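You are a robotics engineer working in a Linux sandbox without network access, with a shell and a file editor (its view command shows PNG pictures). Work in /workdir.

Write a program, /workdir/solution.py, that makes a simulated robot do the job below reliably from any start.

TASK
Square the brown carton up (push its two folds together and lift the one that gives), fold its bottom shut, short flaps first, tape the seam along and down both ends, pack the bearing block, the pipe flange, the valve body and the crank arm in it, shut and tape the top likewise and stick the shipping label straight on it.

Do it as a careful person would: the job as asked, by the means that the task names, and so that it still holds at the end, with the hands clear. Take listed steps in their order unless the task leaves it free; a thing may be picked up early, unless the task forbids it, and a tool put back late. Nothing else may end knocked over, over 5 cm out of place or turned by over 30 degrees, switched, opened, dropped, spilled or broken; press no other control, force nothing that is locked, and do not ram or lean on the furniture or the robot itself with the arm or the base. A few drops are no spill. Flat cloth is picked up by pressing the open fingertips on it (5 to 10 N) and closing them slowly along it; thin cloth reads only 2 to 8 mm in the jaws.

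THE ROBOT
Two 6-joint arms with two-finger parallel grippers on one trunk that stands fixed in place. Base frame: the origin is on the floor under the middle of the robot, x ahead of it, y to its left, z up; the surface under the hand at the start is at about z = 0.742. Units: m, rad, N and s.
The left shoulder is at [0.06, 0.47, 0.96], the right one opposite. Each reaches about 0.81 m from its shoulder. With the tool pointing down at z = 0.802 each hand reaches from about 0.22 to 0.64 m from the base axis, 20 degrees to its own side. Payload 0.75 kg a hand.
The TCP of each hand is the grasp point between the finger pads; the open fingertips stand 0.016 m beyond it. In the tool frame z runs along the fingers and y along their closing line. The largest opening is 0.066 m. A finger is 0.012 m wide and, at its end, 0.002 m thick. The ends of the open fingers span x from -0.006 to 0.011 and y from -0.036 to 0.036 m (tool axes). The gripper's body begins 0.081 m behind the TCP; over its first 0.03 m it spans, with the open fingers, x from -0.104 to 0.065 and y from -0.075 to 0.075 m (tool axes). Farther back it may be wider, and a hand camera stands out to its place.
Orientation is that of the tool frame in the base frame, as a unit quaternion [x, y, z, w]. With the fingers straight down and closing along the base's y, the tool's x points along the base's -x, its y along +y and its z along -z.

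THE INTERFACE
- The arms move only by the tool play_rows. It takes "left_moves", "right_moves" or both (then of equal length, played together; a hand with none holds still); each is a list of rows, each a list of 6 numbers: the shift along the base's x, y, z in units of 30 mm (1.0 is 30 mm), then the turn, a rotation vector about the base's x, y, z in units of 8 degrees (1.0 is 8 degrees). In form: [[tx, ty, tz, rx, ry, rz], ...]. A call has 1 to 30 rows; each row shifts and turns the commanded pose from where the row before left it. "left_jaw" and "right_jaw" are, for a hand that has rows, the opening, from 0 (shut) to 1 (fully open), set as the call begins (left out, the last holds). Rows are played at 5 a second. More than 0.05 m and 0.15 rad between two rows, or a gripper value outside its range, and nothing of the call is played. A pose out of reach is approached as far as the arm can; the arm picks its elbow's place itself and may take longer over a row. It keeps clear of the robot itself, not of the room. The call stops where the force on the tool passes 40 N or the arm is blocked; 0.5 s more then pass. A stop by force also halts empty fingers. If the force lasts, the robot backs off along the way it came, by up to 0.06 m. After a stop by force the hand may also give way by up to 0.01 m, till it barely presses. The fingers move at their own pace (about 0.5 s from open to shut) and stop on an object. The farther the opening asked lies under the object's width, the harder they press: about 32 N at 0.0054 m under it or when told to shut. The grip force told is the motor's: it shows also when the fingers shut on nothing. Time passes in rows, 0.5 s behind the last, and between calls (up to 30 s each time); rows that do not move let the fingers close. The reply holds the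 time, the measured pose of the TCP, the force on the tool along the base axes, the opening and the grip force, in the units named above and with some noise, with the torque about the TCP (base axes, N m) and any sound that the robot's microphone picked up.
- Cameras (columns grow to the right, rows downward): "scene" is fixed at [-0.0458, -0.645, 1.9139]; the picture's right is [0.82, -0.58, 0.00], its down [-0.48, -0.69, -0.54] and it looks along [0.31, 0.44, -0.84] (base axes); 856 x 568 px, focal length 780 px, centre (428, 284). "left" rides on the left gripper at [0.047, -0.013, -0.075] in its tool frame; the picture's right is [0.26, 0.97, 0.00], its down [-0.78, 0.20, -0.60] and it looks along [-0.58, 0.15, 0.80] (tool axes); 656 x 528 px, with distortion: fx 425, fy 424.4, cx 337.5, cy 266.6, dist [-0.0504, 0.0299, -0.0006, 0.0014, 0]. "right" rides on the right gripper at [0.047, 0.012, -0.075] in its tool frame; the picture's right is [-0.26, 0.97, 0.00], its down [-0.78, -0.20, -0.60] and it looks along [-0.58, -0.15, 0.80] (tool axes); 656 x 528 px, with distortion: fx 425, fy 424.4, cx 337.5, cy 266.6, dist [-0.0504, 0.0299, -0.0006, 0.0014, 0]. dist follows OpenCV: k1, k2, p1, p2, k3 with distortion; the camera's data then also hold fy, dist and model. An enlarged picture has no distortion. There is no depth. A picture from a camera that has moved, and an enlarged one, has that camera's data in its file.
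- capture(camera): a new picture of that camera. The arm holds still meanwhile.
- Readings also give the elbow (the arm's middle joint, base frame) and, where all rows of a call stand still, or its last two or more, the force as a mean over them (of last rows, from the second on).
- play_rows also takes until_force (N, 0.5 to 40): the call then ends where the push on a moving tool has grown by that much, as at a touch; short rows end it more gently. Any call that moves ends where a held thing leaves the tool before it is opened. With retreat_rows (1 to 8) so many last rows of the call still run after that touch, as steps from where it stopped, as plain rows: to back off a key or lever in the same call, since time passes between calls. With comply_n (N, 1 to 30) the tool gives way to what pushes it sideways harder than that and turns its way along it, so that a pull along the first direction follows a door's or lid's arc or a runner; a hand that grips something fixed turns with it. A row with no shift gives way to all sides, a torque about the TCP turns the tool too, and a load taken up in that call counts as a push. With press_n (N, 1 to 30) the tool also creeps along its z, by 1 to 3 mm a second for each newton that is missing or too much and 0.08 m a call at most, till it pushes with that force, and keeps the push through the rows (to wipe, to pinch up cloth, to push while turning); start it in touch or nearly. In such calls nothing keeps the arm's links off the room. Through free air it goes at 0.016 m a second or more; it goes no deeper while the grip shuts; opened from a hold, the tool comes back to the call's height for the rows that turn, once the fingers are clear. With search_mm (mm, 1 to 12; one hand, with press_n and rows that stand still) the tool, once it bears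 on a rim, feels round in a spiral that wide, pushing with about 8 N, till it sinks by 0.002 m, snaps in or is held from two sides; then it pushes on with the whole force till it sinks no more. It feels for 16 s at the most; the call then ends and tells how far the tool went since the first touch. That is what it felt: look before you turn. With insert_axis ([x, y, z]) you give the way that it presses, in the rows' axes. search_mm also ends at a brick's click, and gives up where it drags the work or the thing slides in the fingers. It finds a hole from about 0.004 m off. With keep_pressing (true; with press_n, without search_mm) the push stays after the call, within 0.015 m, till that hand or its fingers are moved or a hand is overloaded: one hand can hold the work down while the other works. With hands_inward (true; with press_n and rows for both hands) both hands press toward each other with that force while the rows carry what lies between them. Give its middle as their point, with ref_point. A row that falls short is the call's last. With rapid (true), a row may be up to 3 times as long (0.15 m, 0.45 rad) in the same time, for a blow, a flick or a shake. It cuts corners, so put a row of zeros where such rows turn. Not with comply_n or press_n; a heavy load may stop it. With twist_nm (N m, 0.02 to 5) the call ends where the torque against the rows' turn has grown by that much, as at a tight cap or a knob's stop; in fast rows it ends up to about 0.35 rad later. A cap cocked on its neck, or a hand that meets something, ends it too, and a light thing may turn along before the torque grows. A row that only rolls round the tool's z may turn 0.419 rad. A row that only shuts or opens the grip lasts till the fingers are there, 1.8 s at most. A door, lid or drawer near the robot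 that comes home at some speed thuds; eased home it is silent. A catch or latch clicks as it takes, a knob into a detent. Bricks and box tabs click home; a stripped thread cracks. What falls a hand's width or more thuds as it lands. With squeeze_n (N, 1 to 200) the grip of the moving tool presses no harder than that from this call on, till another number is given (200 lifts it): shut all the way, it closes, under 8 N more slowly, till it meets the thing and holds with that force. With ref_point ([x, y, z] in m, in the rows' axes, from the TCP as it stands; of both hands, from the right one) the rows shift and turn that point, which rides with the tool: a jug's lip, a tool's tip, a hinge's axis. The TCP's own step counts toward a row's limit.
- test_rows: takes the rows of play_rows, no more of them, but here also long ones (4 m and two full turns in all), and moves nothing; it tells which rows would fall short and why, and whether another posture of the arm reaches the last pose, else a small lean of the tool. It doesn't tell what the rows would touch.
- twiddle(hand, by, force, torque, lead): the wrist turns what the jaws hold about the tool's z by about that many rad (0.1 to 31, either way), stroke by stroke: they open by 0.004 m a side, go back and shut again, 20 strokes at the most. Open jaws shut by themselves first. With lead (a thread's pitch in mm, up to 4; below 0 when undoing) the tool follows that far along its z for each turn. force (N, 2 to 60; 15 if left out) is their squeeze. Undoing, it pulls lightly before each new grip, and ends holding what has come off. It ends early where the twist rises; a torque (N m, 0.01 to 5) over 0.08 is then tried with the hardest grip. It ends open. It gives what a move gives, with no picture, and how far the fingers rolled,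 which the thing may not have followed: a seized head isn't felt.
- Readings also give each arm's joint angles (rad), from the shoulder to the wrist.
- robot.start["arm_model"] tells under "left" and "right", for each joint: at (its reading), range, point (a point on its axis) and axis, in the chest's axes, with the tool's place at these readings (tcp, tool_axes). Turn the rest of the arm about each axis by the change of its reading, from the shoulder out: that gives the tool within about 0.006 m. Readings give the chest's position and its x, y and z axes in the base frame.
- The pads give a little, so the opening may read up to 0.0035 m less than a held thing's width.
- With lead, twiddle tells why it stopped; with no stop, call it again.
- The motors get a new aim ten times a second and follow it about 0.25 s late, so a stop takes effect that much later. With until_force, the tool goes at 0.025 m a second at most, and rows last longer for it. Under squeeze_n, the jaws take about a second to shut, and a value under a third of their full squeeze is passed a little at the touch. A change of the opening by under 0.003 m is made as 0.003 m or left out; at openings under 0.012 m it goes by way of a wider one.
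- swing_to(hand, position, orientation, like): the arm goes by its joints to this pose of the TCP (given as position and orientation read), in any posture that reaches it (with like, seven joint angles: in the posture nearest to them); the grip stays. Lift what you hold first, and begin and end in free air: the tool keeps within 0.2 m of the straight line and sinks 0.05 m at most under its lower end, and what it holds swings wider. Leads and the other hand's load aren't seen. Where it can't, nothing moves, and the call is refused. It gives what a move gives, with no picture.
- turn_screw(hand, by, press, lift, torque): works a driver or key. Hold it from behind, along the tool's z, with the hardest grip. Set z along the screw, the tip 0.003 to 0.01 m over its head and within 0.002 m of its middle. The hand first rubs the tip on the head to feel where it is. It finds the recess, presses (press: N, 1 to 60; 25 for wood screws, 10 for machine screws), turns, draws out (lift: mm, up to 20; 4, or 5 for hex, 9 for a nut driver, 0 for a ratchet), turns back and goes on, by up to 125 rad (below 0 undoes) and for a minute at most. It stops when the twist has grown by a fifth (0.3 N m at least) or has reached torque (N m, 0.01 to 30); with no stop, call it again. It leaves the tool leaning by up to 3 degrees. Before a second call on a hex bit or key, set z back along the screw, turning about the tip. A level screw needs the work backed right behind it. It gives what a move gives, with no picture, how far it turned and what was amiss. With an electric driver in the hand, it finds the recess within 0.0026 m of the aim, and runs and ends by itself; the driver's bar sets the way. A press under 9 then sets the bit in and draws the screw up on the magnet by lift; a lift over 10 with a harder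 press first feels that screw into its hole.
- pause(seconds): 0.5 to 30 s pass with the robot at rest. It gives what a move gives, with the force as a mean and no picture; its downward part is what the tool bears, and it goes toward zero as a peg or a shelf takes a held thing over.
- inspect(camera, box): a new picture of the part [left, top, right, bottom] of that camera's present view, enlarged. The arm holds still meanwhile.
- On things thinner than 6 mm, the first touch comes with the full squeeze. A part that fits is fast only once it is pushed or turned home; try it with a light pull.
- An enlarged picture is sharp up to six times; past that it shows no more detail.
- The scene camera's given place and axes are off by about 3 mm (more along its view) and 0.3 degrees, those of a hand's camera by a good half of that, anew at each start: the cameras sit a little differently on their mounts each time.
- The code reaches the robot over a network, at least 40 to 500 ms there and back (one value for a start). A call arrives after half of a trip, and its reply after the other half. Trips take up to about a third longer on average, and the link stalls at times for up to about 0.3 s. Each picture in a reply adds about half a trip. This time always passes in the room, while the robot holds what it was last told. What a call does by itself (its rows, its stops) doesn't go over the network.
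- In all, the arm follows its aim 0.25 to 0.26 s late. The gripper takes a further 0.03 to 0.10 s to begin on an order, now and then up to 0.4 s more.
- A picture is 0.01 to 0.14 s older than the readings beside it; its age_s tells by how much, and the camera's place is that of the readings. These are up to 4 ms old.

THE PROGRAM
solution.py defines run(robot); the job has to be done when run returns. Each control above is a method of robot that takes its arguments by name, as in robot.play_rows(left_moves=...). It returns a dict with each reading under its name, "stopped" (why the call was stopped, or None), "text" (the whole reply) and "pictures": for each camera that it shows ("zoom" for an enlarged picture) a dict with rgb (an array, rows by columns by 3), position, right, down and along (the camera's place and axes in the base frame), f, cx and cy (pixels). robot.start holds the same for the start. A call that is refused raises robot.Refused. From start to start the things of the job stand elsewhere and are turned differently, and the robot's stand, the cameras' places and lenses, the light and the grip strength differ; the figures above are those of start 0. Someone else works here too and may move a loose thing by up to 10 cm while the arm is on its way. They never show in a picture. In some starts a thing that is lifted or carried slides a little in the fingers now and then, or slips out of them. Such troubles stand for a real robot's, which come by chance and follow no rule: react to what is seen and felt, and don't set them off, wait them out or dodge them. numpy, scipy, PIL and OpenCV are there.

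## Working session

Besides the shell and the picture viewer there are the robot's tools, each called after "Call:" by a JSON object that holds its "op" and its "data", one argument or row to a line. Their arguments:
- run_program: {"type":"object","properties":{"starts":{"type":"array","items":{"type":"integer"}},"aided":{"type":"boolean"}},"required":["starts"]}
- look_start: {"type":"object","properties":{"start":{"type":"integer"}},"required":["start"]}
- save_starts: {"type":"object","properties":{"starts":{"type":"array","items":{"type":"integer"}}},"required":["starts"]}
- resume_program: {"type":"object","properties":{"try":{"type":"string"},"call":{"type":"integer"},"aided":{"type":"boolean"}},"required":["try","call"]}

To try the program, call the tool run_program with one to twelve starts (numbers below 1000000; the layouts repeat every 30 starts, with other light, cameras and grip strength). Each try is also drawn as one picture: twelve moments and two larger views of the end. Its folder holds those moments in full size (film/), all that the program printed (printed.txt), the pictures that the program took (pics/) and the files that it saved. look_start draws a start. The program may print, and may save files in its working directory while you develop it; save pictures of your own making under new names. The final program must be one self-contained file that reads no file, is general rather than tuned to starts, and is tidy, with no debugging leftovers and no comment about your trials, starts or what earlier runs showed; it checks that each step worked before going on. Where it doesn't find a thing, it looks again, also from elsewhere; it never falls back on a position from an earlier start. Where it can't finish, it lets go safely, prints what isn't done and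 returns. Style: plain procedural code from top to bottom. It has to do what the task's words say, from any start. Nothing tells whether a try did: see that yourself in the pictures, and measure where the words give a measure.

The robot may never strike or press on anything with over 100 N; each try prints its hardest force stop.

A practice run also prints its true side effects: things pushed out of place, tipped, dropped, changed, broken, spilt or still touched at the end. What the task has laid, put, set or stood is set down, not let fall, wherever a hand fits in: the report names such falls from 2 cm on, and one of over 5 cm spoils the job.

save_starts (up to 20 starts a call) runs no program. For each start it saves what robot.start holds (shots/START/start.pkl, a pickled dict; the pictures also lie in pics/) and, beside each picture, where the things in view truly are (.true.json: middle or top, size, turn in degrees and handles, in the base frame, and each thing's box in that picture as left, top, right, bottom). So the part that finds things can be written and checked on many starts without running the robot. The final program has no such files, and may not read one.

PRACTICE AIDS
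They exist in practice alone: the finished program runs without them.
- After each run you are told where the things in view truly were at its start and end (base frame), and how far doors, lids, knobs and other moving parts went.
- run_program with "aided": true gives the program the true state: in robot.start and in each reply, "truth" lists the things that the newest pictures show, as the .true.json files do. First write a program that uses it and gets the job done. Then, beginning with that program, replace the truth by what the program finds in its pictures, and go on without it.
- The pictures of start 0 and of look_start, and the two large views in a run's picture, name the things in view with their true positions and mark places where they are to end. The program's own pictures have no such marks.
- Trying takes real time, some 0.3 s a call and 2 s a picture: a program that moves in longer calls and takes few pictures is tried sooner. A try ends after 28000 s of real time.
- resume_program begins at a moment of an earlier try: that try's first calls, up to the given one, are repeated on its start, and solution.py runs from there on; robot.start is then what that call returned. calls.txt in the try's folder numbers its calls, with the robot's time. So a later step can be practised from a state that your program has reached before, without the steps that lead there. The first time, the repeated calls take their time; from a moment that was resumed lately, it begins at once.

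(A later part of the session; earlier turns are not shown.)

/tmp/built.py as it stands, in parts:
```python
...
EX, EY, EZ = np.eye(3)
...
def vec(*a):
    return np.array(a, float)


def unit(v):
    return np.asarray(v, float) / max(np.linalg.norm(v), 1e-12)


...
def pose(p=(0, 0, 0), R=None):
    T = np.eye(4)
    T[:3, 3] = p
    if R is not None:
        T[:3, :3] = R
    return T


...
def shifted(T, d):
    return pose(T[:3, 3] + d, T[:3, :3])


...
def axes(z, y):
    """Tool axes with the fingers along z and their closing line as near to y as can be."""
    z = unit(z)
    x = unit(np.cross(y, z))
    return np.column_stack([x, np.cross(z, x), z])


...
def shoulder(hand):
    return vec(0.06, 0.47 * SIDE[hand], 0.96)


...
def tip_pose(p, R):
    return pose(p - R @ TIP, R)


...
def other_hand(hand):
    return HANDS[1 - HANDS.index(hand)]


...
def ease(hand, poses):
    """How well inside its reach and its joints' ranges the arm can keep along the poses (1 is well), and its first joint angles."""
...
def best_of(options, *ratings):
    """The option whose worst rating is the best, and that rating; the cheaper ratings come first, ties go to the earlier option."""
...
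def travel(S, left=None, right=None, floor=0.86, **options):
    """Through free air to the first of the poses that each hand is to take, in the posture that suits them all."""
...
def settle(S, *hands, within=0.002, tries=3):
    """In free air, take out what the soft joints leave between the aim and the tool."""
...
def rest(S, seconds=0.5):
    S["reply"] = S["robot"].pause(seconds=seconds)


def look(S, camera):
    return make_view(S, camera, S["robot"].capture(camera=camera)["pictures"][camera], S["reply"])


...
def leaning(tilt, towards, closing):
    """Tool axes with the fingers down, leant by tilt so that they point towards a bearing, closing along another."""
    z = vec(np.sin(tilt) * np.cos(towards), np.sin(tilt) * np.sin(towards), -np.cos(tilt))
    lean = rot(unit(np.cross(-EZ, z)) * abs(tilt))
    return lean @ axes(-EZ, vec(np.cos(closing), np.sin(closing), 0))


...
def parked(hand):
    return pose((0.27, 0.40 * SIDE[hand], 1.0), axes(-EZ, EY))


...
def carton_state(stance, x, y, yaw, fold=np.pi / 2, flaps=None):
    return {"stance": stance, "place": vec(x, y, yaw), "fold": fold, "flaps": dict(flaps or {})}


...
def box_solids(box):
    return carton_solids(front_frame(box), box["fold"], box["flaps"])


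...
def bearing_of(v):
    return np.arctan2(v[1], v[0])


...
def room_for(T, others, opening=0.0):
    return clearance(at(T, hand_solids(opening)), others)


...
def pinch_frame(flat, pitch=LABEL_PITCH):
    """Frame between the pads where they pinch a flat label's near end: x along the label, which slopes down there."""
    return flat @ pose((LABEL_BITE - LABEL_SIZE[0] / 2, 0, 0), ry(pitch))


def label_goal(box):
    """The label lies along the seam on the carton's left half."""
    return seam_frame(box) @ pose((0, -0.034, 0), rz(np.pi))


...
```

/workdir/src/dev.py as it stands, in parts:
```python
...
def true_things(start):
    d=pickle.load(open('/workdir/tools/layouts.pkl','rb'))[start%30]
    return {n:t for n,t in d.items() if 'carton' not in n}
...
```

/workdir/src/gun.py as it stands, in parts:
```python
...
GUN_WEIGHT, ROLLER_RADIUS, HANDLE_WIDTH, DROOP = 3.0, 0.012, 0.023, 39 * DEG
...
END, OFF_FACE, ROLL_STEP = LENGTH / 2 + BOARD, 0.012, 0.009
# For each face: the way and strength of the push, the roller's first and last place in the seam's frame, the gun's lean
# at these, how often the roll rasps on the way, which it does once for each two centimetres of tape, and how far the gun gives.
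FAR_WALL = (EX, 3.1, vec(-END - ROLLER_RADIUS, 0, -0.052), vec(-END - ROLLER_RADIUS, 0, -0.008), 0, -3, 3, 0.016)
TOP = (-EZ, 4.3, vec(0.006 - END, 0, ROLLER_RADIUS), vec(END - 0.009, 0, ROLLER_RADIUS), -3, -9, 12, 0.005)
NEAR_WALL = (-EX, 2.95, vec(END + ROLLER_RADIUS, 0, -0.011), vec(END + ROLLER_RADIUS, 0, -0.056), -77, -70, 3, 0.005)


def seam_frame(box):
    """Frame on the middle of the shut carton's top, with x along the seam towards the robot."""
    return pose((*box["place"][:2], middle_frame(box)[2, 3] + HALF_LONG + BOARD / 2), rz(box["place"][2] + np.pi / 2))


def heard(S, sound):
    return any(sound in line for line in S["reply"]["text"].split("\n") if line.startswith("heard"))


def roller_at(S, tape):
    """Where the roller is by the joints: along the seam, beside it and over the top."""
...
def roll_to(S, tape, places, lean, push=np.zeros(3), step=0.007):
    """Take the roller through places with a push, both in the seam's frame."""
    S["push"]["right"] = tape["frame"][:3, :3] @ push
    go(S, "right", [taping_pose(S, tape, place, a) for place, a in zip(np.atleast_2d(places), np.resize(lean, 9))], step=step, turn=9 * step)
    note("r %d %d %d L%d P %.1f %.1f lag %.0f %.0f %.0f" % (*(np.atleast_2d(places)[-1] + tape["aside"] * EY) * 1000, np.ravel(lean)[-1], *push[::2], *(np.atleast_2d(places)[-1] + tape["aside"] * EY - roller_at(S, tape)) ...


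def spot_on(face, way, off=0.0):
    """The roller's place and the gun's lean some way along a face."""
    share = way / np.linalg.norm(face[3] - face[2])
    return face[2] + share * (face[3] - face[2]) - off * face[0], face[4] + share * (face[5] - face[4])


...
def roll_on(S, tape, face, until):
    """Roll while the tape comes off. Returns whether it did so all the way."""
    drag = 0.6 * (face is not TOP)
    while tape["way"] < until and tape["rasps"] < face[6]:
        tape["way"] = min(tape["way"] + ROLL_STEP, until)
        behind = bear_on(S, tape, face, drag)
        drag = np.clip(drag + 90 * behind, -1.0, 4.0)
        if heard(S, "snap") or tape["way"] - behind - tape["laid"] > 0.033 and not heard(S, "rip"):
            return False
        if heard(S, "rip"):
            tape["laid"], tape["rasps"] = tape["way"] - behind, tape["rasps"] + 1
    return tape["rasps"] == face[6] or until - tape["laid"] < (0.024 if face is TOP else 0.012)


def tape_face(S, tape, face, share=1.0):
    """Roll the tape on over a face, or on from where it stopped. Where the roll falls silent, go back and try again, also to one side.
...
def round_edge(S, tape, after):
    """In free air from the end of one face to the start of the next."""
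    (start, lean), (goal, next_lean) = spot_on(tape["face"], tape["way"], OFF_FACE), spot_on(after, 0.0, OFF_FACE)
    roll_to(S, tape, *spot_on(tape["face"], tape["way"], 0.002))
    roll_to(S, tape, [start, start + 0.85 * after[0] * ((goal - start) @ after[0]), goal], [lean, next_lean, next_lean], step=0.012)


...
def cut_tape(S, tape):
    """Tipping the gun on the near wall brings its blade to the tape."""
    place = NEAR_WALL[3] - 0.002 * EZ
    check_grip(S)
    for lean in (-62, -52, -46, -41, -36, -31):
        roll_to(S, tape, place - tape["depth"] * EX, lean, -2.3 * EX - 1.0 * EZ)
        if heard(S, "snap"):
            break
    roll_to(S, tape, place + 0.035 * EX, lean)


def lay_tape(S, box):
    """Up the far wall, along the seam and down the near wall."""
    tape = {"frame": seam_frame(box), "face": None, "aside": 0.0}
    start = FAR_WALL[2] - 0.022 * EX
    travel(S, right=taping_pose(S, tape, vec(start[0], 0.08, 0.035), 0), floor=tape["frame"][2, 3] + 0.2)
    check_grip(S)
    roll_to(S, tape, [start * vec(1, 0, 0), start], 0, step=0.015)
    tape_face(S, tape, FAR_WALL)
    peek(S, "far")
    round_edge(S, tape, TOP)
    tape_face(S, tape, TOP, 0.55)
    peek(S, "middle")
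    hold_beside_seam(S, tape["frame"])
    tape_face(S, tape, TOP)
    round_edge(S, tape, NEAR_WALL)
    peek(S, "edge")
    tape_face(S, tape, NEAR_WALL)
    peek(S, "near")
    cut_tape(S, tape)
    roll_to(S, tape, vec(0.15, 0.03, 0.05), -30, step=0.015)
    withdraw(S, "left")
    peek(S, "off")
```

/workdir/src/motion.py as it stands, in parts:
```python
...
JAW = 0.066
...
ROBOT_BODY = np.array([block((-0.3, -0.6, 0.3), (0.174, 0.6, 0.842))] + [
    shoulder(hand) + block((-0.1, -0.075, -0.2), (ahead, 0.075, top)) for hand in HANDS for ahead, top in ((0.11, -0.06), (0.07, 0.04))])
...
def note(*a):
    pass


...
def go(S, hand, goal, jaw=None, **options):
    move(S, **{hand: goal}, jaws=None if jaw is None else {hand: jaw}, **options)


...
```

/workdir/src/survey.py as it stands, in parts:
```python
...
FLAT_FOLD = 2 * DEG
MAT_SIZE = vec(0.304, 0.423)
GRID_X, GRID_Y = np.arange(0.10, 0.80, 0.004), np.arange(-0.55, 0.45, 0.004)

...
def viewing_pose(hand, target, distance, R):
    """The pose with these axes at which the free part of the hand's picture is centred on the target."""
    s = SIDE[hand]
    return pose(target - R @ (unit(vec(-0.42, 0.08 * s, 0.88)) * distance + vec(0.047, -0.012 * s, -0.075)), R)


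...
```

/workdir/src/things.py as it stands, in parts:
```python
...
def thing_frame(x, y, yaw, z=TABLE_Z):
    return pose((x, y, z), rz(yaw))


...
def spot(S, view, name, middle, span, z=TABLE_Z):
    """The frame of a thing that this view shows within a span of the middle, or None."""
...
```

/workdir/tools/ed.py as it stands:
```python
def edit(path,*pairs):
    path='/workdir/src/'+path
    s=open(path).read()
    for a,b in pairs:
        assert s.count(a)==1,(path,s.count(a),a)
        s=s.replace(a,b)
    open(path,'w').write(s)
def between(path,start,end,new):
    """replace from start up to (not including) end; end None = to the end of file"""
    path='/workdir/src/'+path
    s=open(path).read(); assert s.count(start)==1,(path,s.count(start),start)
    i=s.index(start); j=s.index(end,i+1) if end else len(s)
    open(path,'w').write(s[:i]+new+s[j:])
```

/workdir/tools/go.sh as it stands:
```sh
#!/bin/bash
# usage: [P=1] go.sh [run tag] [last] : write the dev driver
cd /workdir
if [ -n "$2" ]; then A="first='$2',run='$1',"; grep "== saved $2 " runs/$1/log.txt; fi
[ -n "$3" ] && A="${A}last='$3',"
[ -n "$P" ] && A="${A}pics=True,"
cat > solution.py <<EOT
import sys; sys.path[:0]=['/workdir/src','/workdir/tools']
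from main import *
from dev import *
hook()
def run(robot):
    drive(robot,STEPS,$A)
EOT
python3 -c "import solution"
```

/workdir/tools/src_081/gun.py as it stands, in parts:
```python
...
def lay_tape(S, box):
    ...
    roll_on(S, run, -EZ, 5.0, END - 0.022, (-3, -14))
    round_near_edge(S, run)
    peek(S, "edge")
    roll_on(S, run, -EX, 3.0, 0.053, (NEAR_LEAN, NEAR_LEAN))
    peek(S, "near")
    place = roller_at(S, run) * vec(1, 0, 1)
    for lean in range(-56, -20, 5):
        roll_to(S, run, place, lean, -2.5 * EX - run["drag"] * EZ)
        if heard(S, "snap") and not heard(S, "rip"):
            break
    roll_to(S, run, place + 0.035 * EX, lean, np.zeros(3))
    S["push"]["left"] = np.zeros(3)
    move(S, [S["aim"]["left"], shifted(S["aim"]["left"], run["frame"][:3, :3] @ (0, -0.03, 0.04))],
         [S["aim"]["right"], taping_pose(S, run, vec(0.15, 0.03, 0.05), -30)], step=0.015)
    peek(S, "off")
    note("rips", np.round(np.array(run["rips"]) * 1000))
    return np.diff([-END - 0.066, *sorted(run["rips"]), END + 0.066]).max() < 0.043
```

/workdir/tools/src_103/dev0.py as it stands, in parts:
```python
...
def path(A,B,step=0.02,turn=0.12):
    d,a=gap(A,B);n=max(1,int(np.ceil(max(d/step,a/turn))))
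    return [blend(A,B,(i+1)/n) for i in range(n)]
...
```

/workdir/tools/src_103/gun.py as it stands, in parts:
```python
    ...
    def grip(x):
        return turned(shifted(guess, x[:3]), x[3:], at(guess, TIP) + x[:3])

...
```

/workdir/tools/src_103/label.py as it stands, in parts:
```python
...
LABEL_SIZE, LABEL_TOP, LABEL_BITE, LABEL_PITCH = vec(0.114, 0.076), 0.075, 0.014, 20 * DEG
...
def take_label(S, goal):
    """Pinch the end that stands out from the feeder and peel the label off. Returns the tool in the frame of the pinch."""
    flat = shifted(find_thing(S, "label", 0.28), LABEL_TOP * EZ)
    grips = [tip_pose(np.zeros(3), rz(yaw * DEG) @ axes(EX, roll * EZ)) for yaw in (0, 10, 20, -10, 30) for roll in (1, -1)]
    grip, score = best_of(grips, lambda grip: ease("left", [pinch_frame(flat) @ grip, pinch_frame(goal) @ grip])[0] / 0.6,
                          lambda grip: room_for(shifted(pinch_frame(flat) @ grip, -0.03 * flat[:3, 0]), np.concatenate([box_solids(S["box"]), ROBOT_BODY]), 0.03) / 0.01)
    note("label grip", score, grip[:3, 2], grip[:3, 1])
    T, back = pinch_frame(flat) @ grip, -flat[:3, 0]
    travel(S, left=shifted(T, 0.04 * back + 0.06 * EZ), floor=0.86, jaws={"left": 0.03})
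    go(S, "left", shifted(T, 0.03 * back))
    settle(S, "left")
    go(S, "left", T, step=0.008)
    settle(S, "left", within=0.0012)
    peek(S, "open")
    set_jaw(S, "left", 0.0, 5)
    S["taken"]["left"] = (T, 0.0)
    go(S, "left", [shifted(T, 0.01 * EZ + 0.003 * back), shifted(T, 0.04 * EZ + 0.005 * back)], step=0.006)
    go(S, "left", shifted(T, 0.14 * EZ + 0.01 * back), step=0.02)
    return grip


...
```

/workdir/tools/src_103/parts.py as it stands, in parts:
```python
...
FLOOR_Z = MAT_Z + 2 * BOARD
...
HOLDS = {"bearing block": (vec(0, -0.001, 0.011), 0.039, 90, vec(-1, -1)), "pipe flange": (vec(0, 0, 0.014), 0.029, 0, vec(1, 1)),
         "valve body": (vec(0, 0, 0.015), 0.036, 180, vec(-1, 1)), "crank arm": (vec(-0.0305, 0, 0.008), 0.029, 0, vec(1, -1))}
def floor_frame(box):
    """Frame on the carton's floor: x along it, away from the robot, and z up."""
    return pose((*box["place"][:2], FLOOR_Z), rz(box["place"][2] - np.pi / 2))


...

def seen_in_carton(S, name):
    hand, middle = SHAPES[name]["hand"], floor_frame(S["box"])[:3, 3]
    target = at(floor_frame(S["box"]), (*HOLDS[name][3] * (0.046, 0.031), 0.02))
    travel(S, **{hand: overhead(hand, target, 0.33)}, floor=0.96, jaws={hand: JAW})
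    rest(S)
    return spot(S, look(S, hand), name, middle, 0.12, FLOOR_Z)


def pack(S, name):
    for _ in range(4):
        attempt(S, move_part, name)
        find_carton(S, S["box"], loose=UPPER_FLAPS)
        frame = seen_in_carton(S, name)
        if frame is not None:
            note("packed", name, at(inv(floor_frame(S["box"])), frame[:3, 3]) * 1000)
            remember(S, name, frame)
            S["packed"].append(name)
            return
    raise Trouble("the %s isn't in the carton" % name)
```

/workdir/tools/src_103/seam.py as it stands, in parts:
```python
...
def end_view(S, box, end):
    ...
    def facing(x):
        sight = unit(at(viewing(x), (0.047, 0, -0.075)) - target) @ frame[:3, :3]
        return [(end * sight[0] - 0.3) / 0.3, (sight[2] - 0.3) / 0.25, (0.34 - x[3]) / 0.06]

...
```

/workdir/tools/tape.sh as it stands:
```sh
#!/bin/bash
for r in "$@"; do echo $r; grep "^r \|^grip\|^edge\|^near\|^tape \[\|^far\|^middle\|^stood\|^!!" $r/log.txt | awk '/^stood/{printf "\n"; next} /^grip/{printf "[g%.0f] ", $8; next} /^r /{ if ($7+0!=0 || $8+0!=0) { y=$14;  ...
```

View /tmp/o.png

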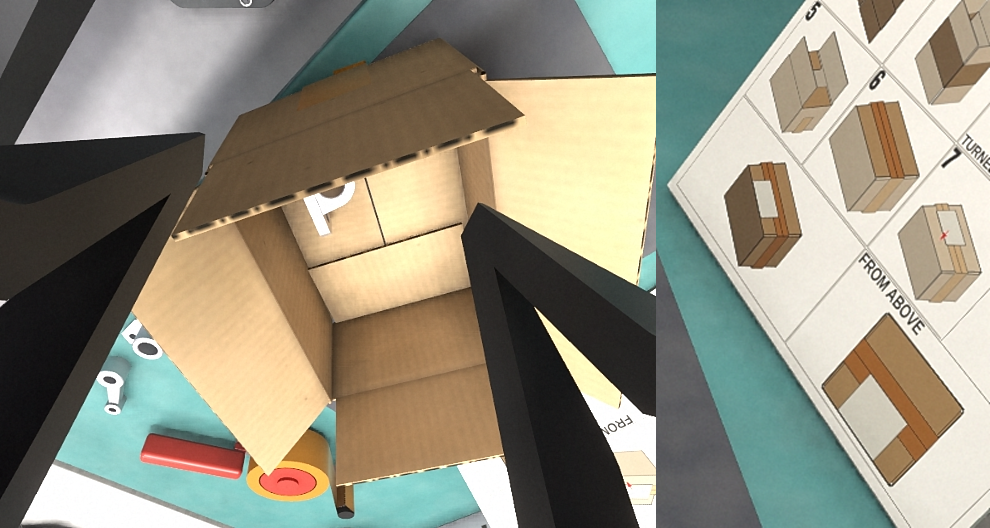

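```bash
cd /workdir; cat > /tmp/lb.py <<'EOF'
import sys; sys.path[:0]=['src','tools']
from main import *
from dev import *
box=carton_state('upright',.36,-.02,63*DEG,flaps={k:SHUT for k in FLAP_KEYS});goal=label_goal(box)
for s in range(30):
    t=true_things(s).get('shipping label')
    if not t: print(s,None);continue
    flat=thing_frame(*t['centre'][:2],(t['yaw']+90)*DEG,TABLE_Z+.075)
    if flat[0,3]>.47: continue
    out=[]
    for p in (20,28,36,44):
        b=max((min(ease('left',[pinch_frame(flat,p*DEG)@g,pinch_frame(goal)@g])[0]/.6,*(room_for(pinch_frame(flat,p*DEG)@g@pose(-d*EZ),np.concatenate([box_solids(box),ROBOT_BODY]),.03)/.01 for d in(0,.03)))-abs(y)*1e-3,y,r) for y in (0,10,20,-10,30,-20,-30) for r in(1,-1) for g in [tip_pose(np.zeros(3),rz(y*DEG)@axes(EX,r*EZ))])
        out.append('%.1f y%d r%d'%b)
    print(s,t['centre'][:2],t['yaw']+90,out)
EOF
python3 /tmp/lb.py
```

```text
2 [0.45, 0.26] 0.0 ['1.6 y0 r1', '1.6 y0 r1', '1.6 y0 r1', '1.6 y0 r1']
3 [0.45, 0.308] -10.0 ['1.5 y10 r-1', '1.6 y10 r1', '1.6 y10 r1', '1.6 y0 r1']
4 [0.469, 0.303] 21.0 ['1.6 y0 r-1', '1.6 y0 r1', '1.6 y0 r1', '1.6 y0 r1']
5 [0.401, 0.351] -1.0 ['0.1 y10 r1', '1.3 y30 r1', '1.6 y30 r1', '1.6 y10 r1']
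6 [0.363, 0.257] -1.0 ['-2.3 y30 r1', '-2.5 y30 r1', '-1.2 y-20 r-1', '0.6 y-10 r-1']
9 [0.399, 0.354] 29.0 ['1.6 y20 r1', '1.6 y0 r1', '1.6 y0 r1', '1.6 y0 r1']
12 [0.466, 0.357] 2.0 ['1.6 y10 r1', '1.6 y0 r1', '1.6 y0 r1', '1.6 y0 r1']
14 [0.45, 0.31] 0.0 ['1.6 y0 r1', '1.6 y0 r1', '1.6 y0 r1', '1.6 y0 r1']
15 [0.405, 0.26] -2.0 ['0.3 y-10 r-1', '1.3 y0 r-1', '1.5 y0 r-1', '1.6 y0 r1']
16 [0.424, 0.296] 4.0 ['1.1 y30 r-1', '1.6 y0 r1', '1.6 y0 r1', '1.6 y0 r1']
17 [0.432, 0.313] 11.0 ['1.6 y20 r-1', '1.6 y0 r1', '1.6 y0 r1', '1.6 y0 r1']
18 [0.432, 0.325] -19.0 ['0.5 y20 r-1', '1.6 y20 r1', '1.6 y20 r1', '1.6 y10 r1']
19 [0.45, 0.31] 0.0 ['1.6 y0 r1', '1.6 y0 r1', '1.6 y0 r1', '1.6 y0 r1']
22 [0.4, 0.31] 0.0 ['0.1 y0 r1', '1.3 y30 r1', '1.5 y30 r1', '1.6 y0 r1']
23 [0.443, 0.329] -11.0 ['1.3 y10 r-1', '1.6 y10 r1', '1.6 y10 r1', '1.6 y10 r1']
29 [0.452, 0.304] -4.0 ['1.6 y0 r1', '1.6 y0 r1', '1.6 y0 r1', '1.6 y0 r1']
```

```bash
cd /workdir; python3 - <<'EOF'
import sys; sys.path[:0]=['tools']
from ed import *
between('label.py','    grips = [tip_pose(np.zeros(3), rz(yaw','    go(S, "left", T, step=0.008)','''    beside = np.concatenate([box_solids(S["box"]), ROBOT_BODY])
    grips = [tip_pose(np.zeros(3), rz(yaw * DEG) @ axes(EX, roll * EZ)) for yaw in (0, 10, 20, -10, 30) for roll in (1, -1)]
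    (T, grip), score = best_of([(pinch_frame(flat, LABEL_PITCH + more * DEG) @ grip, grip) for more in (0, 8, 16, 24, 30) for grip in grips],
                               lambda way: ease("left", [way[0], pinch_frame(goal) @ way[1]])[0] / 0.6,
                               lambda way: min(room_for(way[0] @ pose(-back * EZ), beside, 0.036) for back in (0, 0.03)) / 0.006)
    note("label grip", score, T[:3, 2], grip[:3, 1])
    back = -flat[:3, 0]
    travel(S, left=shifted(T @ pose(-0.04 * EZ), 0.05 * EZ), floor=0.86, jaws={"left": 0.036})
    go(S, "left", T @ pose(-0.03 * EZ))
    settle(S, "left")
''')
edit('label.py',('''    go(S, "left", shifted(T, 0.14 * EZ + 0.01 * back), step=0.02)''','''    go(S, "left", shifted(T, 0.14 * EZ), step=0.02)'''))
between('parts.py','def seen_in_carton(','def pack(','''def seen_in_carton(S, name):
    """The frame of a part on the carton's floor, looked for from over the opening, or None."""
    hand, floor = SHAPES[name]["hand"], floor_frame(S["box"])
    target, bearing = at(floor, (*HOLDS[name][3] * (0.03, 0.02), 0.02)), bearing_of(floor[:3, 3] - shoulder(hand))
    poses = [viewing_pose(hand, target, 0.33, leaning(tilt * DEG, bearing + towards * DEG, bearing + (90 + swing) * DEG))
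             for tilt in (0, 10, 20, 30) for towards in range(0, 360, 45) for swing in (0, -30, 30, -60, 60)]
    for place in (vec(0, 0), HOLDS[name][3] * (0.04, 0.02), HOLDS[name][3] * (-0.04, -0.02)):
        T = best_of(poses, lambda T: 1.3 - np.linalg.norm(at(inv(floor) @ T, HAND_CAMERA)[:2] - place) / 0.08, lambda T: ease(hand, [T])[0] / 0.3)[0]
        travel(S, **{hand: T, other_hand(hand): parked(other_hand(hand))}, floor=0.96, jaws={hand: JAW})
        rest(S)
        note("over", at(inv(floor) @ T, HAND_CAMERA))
        frame = spot(S, look(S, hand), name, floor[:3, 3], 0.12, FLOOR_Z)
        if frame is not None:
            return frame
    return None


''')
edit('survey.py',('MAT_SIZE = vec(0.304, 0.423)\n','MAT_SIZE, HAND_CAMERA = vec(0.304, 0.423), vec(0.047, 0, -0.075)\n'),('''    s = SIDE[hand]
    return pose(target - R @ (unit(vec(-0.42, 0.08 * s, 0.88)) * distance + vec(0.047, -0.012 * s, -0.075)), R)''','''    return pose(target - R @ (unit(vec(-0.42, 0.08 * SIDE[hand], 0.88)) * distance + HAND_CAMERA - 0.012 * SIDE[hand] * EY), R)'''))
edit('seam.py',('at(viewing(x), (0.047, 0, -0.075))','at(viewing(x), HAND_CAMERA)'))
EOF
grep -n -B12 -A22 "^stopped" runs/107_start69/log.txt | cut -c1-200; P=1 tools/go.sh 107_start66 tape2
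```

```text
377-bear 5 L -0.9 -0.8 -6.5 | 1.8 0.5 -0.2 R -0.0 -0.0 -14.0 | -0.9 -1.6 1.1 [0.377, 0.043, 0.794] -25.0 90 ftf=77 ktf=90 ltf=92 lw=88 rtf=96
378-bear 6 L -0.2 0.1 -6.6 | 2.6 1.2 -0.2 R -0.0 -0.0 -14.0 | -0.9 -1.6 1.1 [0.377, 0.043, 0.794] -25.0 90 ftf=89 ktf=90 ltf=92 lw=88 rtf=96
379-bear 7 L 0.1 0.1 -6.7 | 2.5 1.2 0.2 R -0.0 -0.0 -14.0 | -0.9 -1.6 1.1 [0.377, 0.043, 0.794] -25.0 90 ftf=90 ktf=90 ltf=92 lw=88 rtf=96
380-held [3.253, 3.0267, 1.351, 5.1575, -3.8951, 10.6009]
381-held [0.377, 0.041, 0.794] -25.0 90 ftf=90 ktf=90 ltf=92 lw=88 rtf=96
382-shares [1.0, 0.97, 0.81, 0.77]
383-carton is upright [0.3492, -0.0346] [65.2, 91.6, 90.4, 88.0] 1.0
384-long [0.377, 0.04, 0.794] -25.0 90 ftf=90 ktf=90 ltf=92 lw=88 rtf=96
385-spot tape gun [0.4792, -0.3444, -0.0378] 0.7673 1.0
386-still there tape gun 0.5721 [0.0012, 0.0055]
387-raise 0.4244
388-odd stopped in row 9 (right hand): the held thing left the tool; the commanded pose is now the measured one
389:stopped stopped in row 9 (right hand): the held thing left the tool; the comma [['right', [0.433, -0.3597, 0.8477], [-3.4347, -0.5077, 12.2902], [16.6158, 15.1261, 109.6068, 2.1199, 54.2018, -157.
390-STOP [0.377, 0.04, 0.794] -25.0 90 ftf=90 ktf=90 ltf=90 lw=89 rtf=96
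391-!! trouble the arms were stopped in row 9 (right hand): the held thing left the tool; the commanded pose is now the measured one
392-anchor left [1.0, -0.0, 0.0, 0.0, -1.0, 0.0] None
393-anchor right [0.0, 0.0, -4.0, -0.0, 0.0, -0.0] None
394-odd right hand out of reach, approached as far as the arm can: row 5 (row 5: joint 5 at its end (1 is at the shoulder); short by 0.016 m and 0.0 rad)
395-!! trouble the tape gun has slipped out of the hand
396-odd right hand out of reach, approached as far as the arm can: row 2 (row 2: joint 5 at its end (1 is at the shoulder); short by 0.011 m and 0.0 rad)
397-odd right hand out of reach, approached as far as the arm can: row 1 (row 1: joint 5 at its end (1 is at the shoulder); short by 0.016 m and 0.0 rad)
398-anchor left [1.0, 0.0, 1.0, -0.0, 0.0, 0.0] None
399-anchor right [2.0, 1.0, 4.0, 0.0, -1.0, -0.0] None
400-spot tape gun [0.4612, -0.3865, 0.0771] 0.6855 1.0
401-spot tape gun [0.4604, -0.3873, 0.0771] 0.7869 1.0
402-gun off 0.051 0.9498
403-spot tape gun [0.4761, -0.3414, 0.1059] 0.8383 1.0
404-spot tape gun [0.476, -0.3422, 0.0771] 0.7803 1.0
405-gun off 0.0034 0.4023
406-shares [0.87, 0.95, 0.91]
407-carton is upright [0.3496, -0.0346] [65.0, 91.5, 52.0, 52.7] 0.93
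408-taped [0.377, 0.04, 0.794] -25.0 90 ftf=53 ktf=53 ltf=88 lw=89 rtf=96
409-long plan 1.0144 [-45.0, 180.0, 16.6231, -44.652, 39.1171] [0.0408, 0.0055]
410-above [0.377, 0.04, 0.794] -25.0 90 ftf=53 ktf=53 ltf=88 lw=89 rtf=96
411-start [0.377, 0.041, 0.794] -25.0 90 ftf=63 ktf=53 ltf=89 lw=89 rtf=96
== saved tape2 call 744 t 1129.4
```

```bash
cd /workdir; sed -n '/saved short2/,$p' runs/107_start70/log.txt | grep "^r \|^grip\|^long\|^carton is" | head -24 | cut -c1-100; echo; sed -n '/saved short2/,$p' runs/107_start72/log.txt | grep "^r \|^grip\|^long\|^carton is" | head -26 | cut -c1-100;  for s in 71 72 73; do grep "^r .*L-[3-6]" runs/107_start$s/log.txt | grep -v "L-[3-6] " | tail -4; done
```

```text
carton is upright [0.4062, -0.0229] [61.5, 92.0, 5.9, 5.6] 0.89
long plan 0.888 [-45.0, 180.0, 13.0398, -37.5178, 184.8476] [0.0402, 0.0068]
carton is upright [0.4074, -0.0217] [60.9, 91.8, 89.9, 94.3] 0.98
long [0.44, 0.047, 0.794] -29.0 90 ftf=90 ktf=90 ltf=90 lw=88 rtf=90
grip [-0.0694, 0.2816, 0.2274] [0.1081, 0.7749, 0.1817] 38.2249 0.7215
r -147 0 -52 L0 P 0.0 0.0 lag 1 1 3 [y 151 t90]
grip [-0.3895, 0.3108, 0.2975] [0.0825, -0.1741, 0.0418] 38.3991 0.6483
r -137 0 -52 L0 P 0.0 0.0 lag 1 3 2 [y 151 t90]
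r -125 0 -52 L0 P 1.2 0.0 lag 1 -2 -1 [y 157 t89]
r -109 0 -52 L0 P 3.1 0.0 lag -6 -3 -3 [y 154 t90] rip, snap, rip
r -104 -1 -43 L0 P 3.1 0.6 lag -5 -4 0 [y 153 t90] snap, rip
r -137 0 -48 L0 P 0.0 0.0 lag -0 -2 -0 [y 145 t93]
grip [-2.4169, 0.0611, -0.4027] [-0.0261, -1.6591, -0.4623] 40.059 0.6038
r -137 0 -48 L0 P 0.0 0.0 lag -0 -3 1 [y 151 t91]
r -125 0 -48 L0 P 1.3 0.0 lag 1 -1 0 [y 150 t91] snap, rip
r -109 0 -39 L0 P 3.3 0.6 lag -7 0 -1 [y 148 t91] snap, rip
r -137 0 -48 L0 P 0.0 0.0 lag -0 -0 2 [y 142 t93]
grip [-1.6412, -0.4297, -0.5543] [-0.1143, -0.5356, -0.0978] 40.5945 0.5739
r -137 -11 -48 L0 P 0.0 0.0 lag -2 0 2 [y 130 t93] snap
r -125 -11 -48 L0 P 1.3 0.0 lag 0 -1 -3 [y 133 t93]
r -109 -11 -48 L0 P 3.3 0.0 lag -4 -1 -2 [y 131 t93]
r -105 -11 -48 L0 P 3.3 0.0 lag -3 -1 -2 [y 131 t93]
r -102 -11 -48 L0 P 3.6 0.0 lag -2 -1 -2 [y 131 t93]
r -101 -11 -48 L0 P 3.6 0.0 lag -1 -1 -2 [y 131 t93]

carton is upright [0.3624, -0.0275] [64.0, 92.4, 5.5, 4.6] 0.9
long plan 1.0091 [-45.0, 180.0, 18.382, -40.9631, 5.6441] [0.0404, 0.0055]
carton is upright [0.364, -0.0247] [63.1, 92.6, 90.8, 95.3] 0.98
long [0.389, 0.045, 0.794] -27.0 90 ftf=90 ktf=90 ltf=90 lw=88 rtf=90
grip [1.2496, 0.427, 0.0183] [-0.2273, 3.9923, -0.1943] 35.0077 0.6791
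r -147 0 -52 L0 P 0.0 0.0 lag 1 -1 2 [y 152 t90]
grip [0.1788, 0.0889, 0.2589] [0.0094, -0.0616, 0.0237] 35.0693 0.6314
r -137 0 -52 L0 P 0.0 0.0 lag 2 -2 0 [y 154 t90]
r -125 0 -52 L0 P 1.2 0.0 lag 2 -1 -1 [y 153 t90]
r -109 0 -52 L0 P 3.1 0.0 lag 1 -3 -1 [y 152 t91] rip
r -110 -1 -43 L0 P 3.1 0.6 lag -2 -4 1 [y 150 t91] snap, rip, snap
r -137 0 -48 L0 P 0.0 0.0 lag 1 -1 3 [y 147 t92]
grip [-1.2757, 0.3808, -0.6894] [-0.02, -1.8146, -0.0933] 36.8835 0.6332
r -137 0 -48 L0 P 0.0 0.0 lag 3 -2 5 [y 157 t90]
r -125 0 -48 L0 P 1.3 0.0 lag 0 1 -3 [y 151 t91]
r -109 0 -48 L0 P 3.3 0.0 lag -3 -1 -6 [y 152 t91]
r -107 0 -48 L0 P 3.3 0.0 lag -1 -1 -6 [y 152 t91]
r -106 0 -48 L0 P 3.6 0.0 lag -2 -1 -6 [y 152 t91]
r -104 0 -48 L0 P 3.6 0.0 lag -3 -3 -6 [y 152 t91]
r -102 -1 -48 L0 P 3.6 0.0 lag -2 -3 -6 [y 151 t91]
r -100 -2 -39 L0 P 3.6 0.6 lag -1 -3 -2 [y 151 t91] rip
r -99 -2 -31 L-1 P 3.6 0.4 lag 0 -2 -2 [y 153 t90]
r -99 -2 -21 L-2 P 3.6 0.2 lag -0 -2 -3 [y 153 t90]
r -99 -2 -12 L-2 P 3.6 -0.1 lag -0 -3 -1 [y 153 t90] rip
r -127 0 -12 L-2 P 0.0 0.0 lag -1 -1 -1 [y 150 t92]
r -107 0 24 L-3 P 0.0 0.0 lag 3 2 -6 [y 148 t92]
r 150 30 50 L-30 P 0.0 0.0 lag -5 4 -4 [y 21 t91]
r 122 0 -58 L-62 P -2.3 -1.0 lag -0 -1 -1 [y 163 yaw -2] snap, rip
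r 160 0 -58 L-62 P 0.0 0.0 lag 22 2 -6 [y 161 yaw -4]
r 150 30 50 L-30 P 0.0 0.0 lag -2 3 1 [y 187 t89] snap
r 150 30 50 L-30 P 0.0 0.0 lag -5 2 -1 [y 24 t91]
r 121 0 -58 L-62 P -2.3 -1.0 lag -1 -6 -1 [y 157 yaw -2] snap, rip
r 160 0 -58 L-62 P 0.0 0.0 lag 9 -3 -2 [y 156 yaw -3]
r 150 30 50 L-30 P 0.0 0.0 lag -3 0 2 [y 181 t89] snap
r 150 30 50 L-30 P 0.0 0.0 lag -1 3 0 [y 32 t88]
r 125 0 -58 L-62 P -2.3 -1.0 lag 1 -3 -4 [y 156 yaw 0] snap, rip
r 160 0 -58 L-62 P 0.0 0.0 lag 3 -1 -3 [y 156 yaw 0]
r 150 30 50 L-30 P 0.0 0.0 lag 0 -0 -2 [y 185 t90] snap
```

Call:
{"op": "resume_program", "data": {
  "try": "107_start66",
  "call": 744,
  "aided": true
}}

```text
start 66: the program ran to its end; ended at 1274 s after 106 calls; force stops 0; side effects: none; picture: runs/108_start66/film.png
truly, at the start (base frame, m): brown carton middle [0.364, -0.015, 0.744], turned -77.0 degrees; bearing block middle [0.341, 0.403, 0.754], turned -120.0 degrees; brown carton inside top [0.32, -0.025, 0.82], turned -77.0 degrees; pipe flange middle [0.247, -0.413, 0.756], turned 89.0 degrees; valve body middle [0.475, 0.383, 0.757], turned -3.0 degrees; crank arm middle [0.309, -0.544, 0.752], turned -86.0 degrees; shipping label middle [0.363, 0.257, 0.815], turned -91.0 degrees; brown carton back wall middle [0.397, -0.161, 0.753], turned to 178.0 degrees (shut 90.0, open 0.0); brown carton right wall middle [0.405, -0.196, 0.746], turned to 2.0 degrees (shut 90.0, open 0.0); brown carton back bottom flap middle [0.311, -0.181, 0.753], turned to 0.0 degrees (shut 90.0, open 0.0); brown carton back top flap middle [0.484, -0.141, 0.753], turned to 0.0 degrees (shut 90.0, open 0.0); brown carton right bottom flap middle [0.322, -0.214, 0.746], turned to -0.0 degrees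 (shut 90.0, open 0.0); brown carton right top flap middle [0.488, -0.176, 0.746], turned to -0.0 degrees (shut 90.0, open 0.0); label feeder middle [0.389, 0.256, 0.777], turned -91.0 degrees; brown carton left wall middle [0.356, 0.019, 0.75], turned to 2.0 degrees (shut 90.0, open 0.0); brown carton front bottom flap middle [0.277, -0.035, 0.744], turned to 0.0 degrees (shut 90.0, open 0.0)
truly, at the end (base frame, m): brown carton middle [0.384, 0.031, 0.794], turned -26.0 degrees; shipping label middle [0.369, -0.005, 0.847], turned -117.0 degrees; label feeder middle [0.389, 0.256, 0.777], turned -91.0 degrees; red tape gun middle [0.454, -0.393, 0.769], turned -6.0 degrees; brown carton back wall middle [0.319, -0.108, 0.794], turned to 91.2 degrees (shut 90.0, open 0.0); brown carton back top flap middle [0.336, -0.074, 0.845], turned to 89.7 degrees (shut 90.0, open 0.0); brown carton right wall middle [0.452, -0.088, 0.794], turned to 88.8 degrees (shut 90.0, open 0.0); brown carton left top flap middle [0.286, -0.006, 0.841], turned to 90.0 degrees (shut 90.0, open 0.0); brown carton front top flap middle [0.368, -0.004, 0.845], turned to 90.3 degrees (shut 90.0, open 0.0); brown carton left wall middle [0.251, 0.011, 0.794], turned to 88.8 degrees (shut 90.0, open 0.0)
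truly, parts that move: brown carton back wall turns from 90 (shut) to 0 (open) degrees: 178 at the start, 45 to 178 on the way, 91.2 at the end; brown carton right wall turns from 90 (shut) to 0 (open) degrees: 2 at the start, 2 to 135 on the way, 88.8 at the end; brown carton back bottom flap turns from 90 (shut) to 0 (open) degrees: 0 at the start, -2.5 to 90.3 on the way, 90 at the end; brown carton back top flap turns from 90 (shut) to 0 (open) degrees: 0 at the start, -79.2 to 90.3 on the way, 89.7 at the end; brown carton right bottom flap turns from 90 (shut) to 0 (open) degrees: -0 at the start, -0 to 144 on the way, 89.7 at the end; brown carton right top flap turns from 90 (shut) to 0 (open) degrees: -0 at the start, -0 to 144.5 on the way, 90 at the end; brown carton left wall turns from 90 (shut) to 0 (open) degrees: 2 at the start, 2 to 135 on the way, 88.8 at the end; brown carton front bottom flap turns from 90 (shut) to 0 (open) degrees: 0 at the start, -2.3 to 90.3 on the way, 90 at the end
```

```bash
cd /workdir; grep "label grip\|label fit\|label off\|odd" runs/108_start66/log.txt | cut -c1-150; python3 - <<'EOF'
import sys,re; sys.path[:0]=['tools']
from ed import *
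between('gun.py','# For each face: the way','def seam_frame(','''# For each face: the way and strength of the push, the roller's first and last place in the seam's frame, the gun's lean
# at these, how often the roll rasps on the way, which it does once for each two centimetres of tape, and how far the gun gives.
FAR_WALL = {"into": EX, "press": 3.1, "first": vec(-END - ROLLER_RADIUS, 0, -0.052), "last": vec(-END - ROLLER_RADIUS, 0, -0.008),
            "leans": (0, -3), "rasps": 3, "give": 0.016}
TOP = {"into": -EZ, "press": 4.3, "first": vec(0.006 - END, 0, ROLLER_RADIUS), "last": vec(END - 0.009, 0, ROLLER_RADIUS),
       "leans": (-3, -9), "rasps": 12, "give": 0.005}
NEAR_WALL = {"into": -EX, "press": 2.95, "first": vec(END + ROLLER_RADIUS, 0, -0.011), "last": vec(END + ROLLER_RADIUS, 0, -0.056),
             "leans": (-77, -70), "rasps": 3, "give": 0.005}


def end_walls(box):
    """The far and the near wall; the top's tape ends where the bottom's does."""
    short = 0.005 * EZ * (box["stance"] == "upright")
    return FAR_WALL | {"first": FAR_WALL["first"] + short}, NEAR_WALL | {"last": NEAR_WALL["last"] + 1.6 * short}


''')
s=open('src/gun.py').read()
s=s.replace('face[4] + share * (face[5] - face[4])','face["leans"][0] + share * (face["leans"][1] - face["leans"][0])')
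for k,n in {0:'into',1:'press',2:'first',3:'last',6:'rasps',7:'give'}.items():
    s=re.sub(r'\b(face|after)\[%d\]'%k,r'\1["%s"]'%n,s)
open('src/gun.py','w').write(s)
edit('gun.py',('''        if heard(S, "snap") or tape["way"]''','''        if heard(S, "snap") and face["into"] is EX and tape["rasps"] == 1 and tape["way"] < 0.02:
            tape["laid"] = tape["way"] - behind - 0.005
            continue
        if heard(S, "snap") or tape["way"]'''),
('''    """Roll while the tape comes off. Returns whether it did so all the way."""''','''    """Roll while the tape comes off; where it snaps at the very start, it begins anew. Returns whether it came off all the way."""'''),
('''    place = NEAR_WALL[3] - 0.002 * EZ
''','''    place = tape["face"]["last"]
'''),('''        if heard(S, "snap"):
            break
    roll_to(S, tape, place + 0.035''','''        if heard(S, "snap") and not heard(S, "rip"):
            break
    roll_to(S, tape, place + 0.035'''),
('''    start = FAR_WALL[2] - 0.022 * EX
''','''    far, near = end_walls(box)
    start = far["first"] - 0.022 * EX
'''),('tape_face(S, tape, FAR_WALL)','tape_face(S, tape, far)'),('round_edge(S, tape, NEAR_WALL)','round_edge(S, tape, near)'),('tape_face(S, tape, NEAR_WALL)','tape_face(S, tape, near)'))
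EOF
sed -i 's|if (\$NF=="rip") printf "R"; else if (\$0~/snap/) printf "S";|if ($NF=="rip") printf ($0~/snap/?"$":"R"); else if ($0~/snap/) printf "S";|' tools/tape.sh
python3 tools/build.py /tmp/built.py | grep -v "idle\|shadows"; tools/go.sh "" ""
```

```text
label grip 1.0 [0.6426, -0.0135, -0.766] [0.0, 0.0, 1.0]
label fit [3.5895, -4.8346, 0.4451] [0.0613, 18.0006] [[110, 109]]
odd left hand out of reach, approached as far as the arm can: row 7 (row 7: the arm would meet the robot's body; short by 0.004 m and 0.0 rad)
label off [0.0002, 0.002, -0.0009]
unused: [] twice: []
2616 lines, longest 184
```

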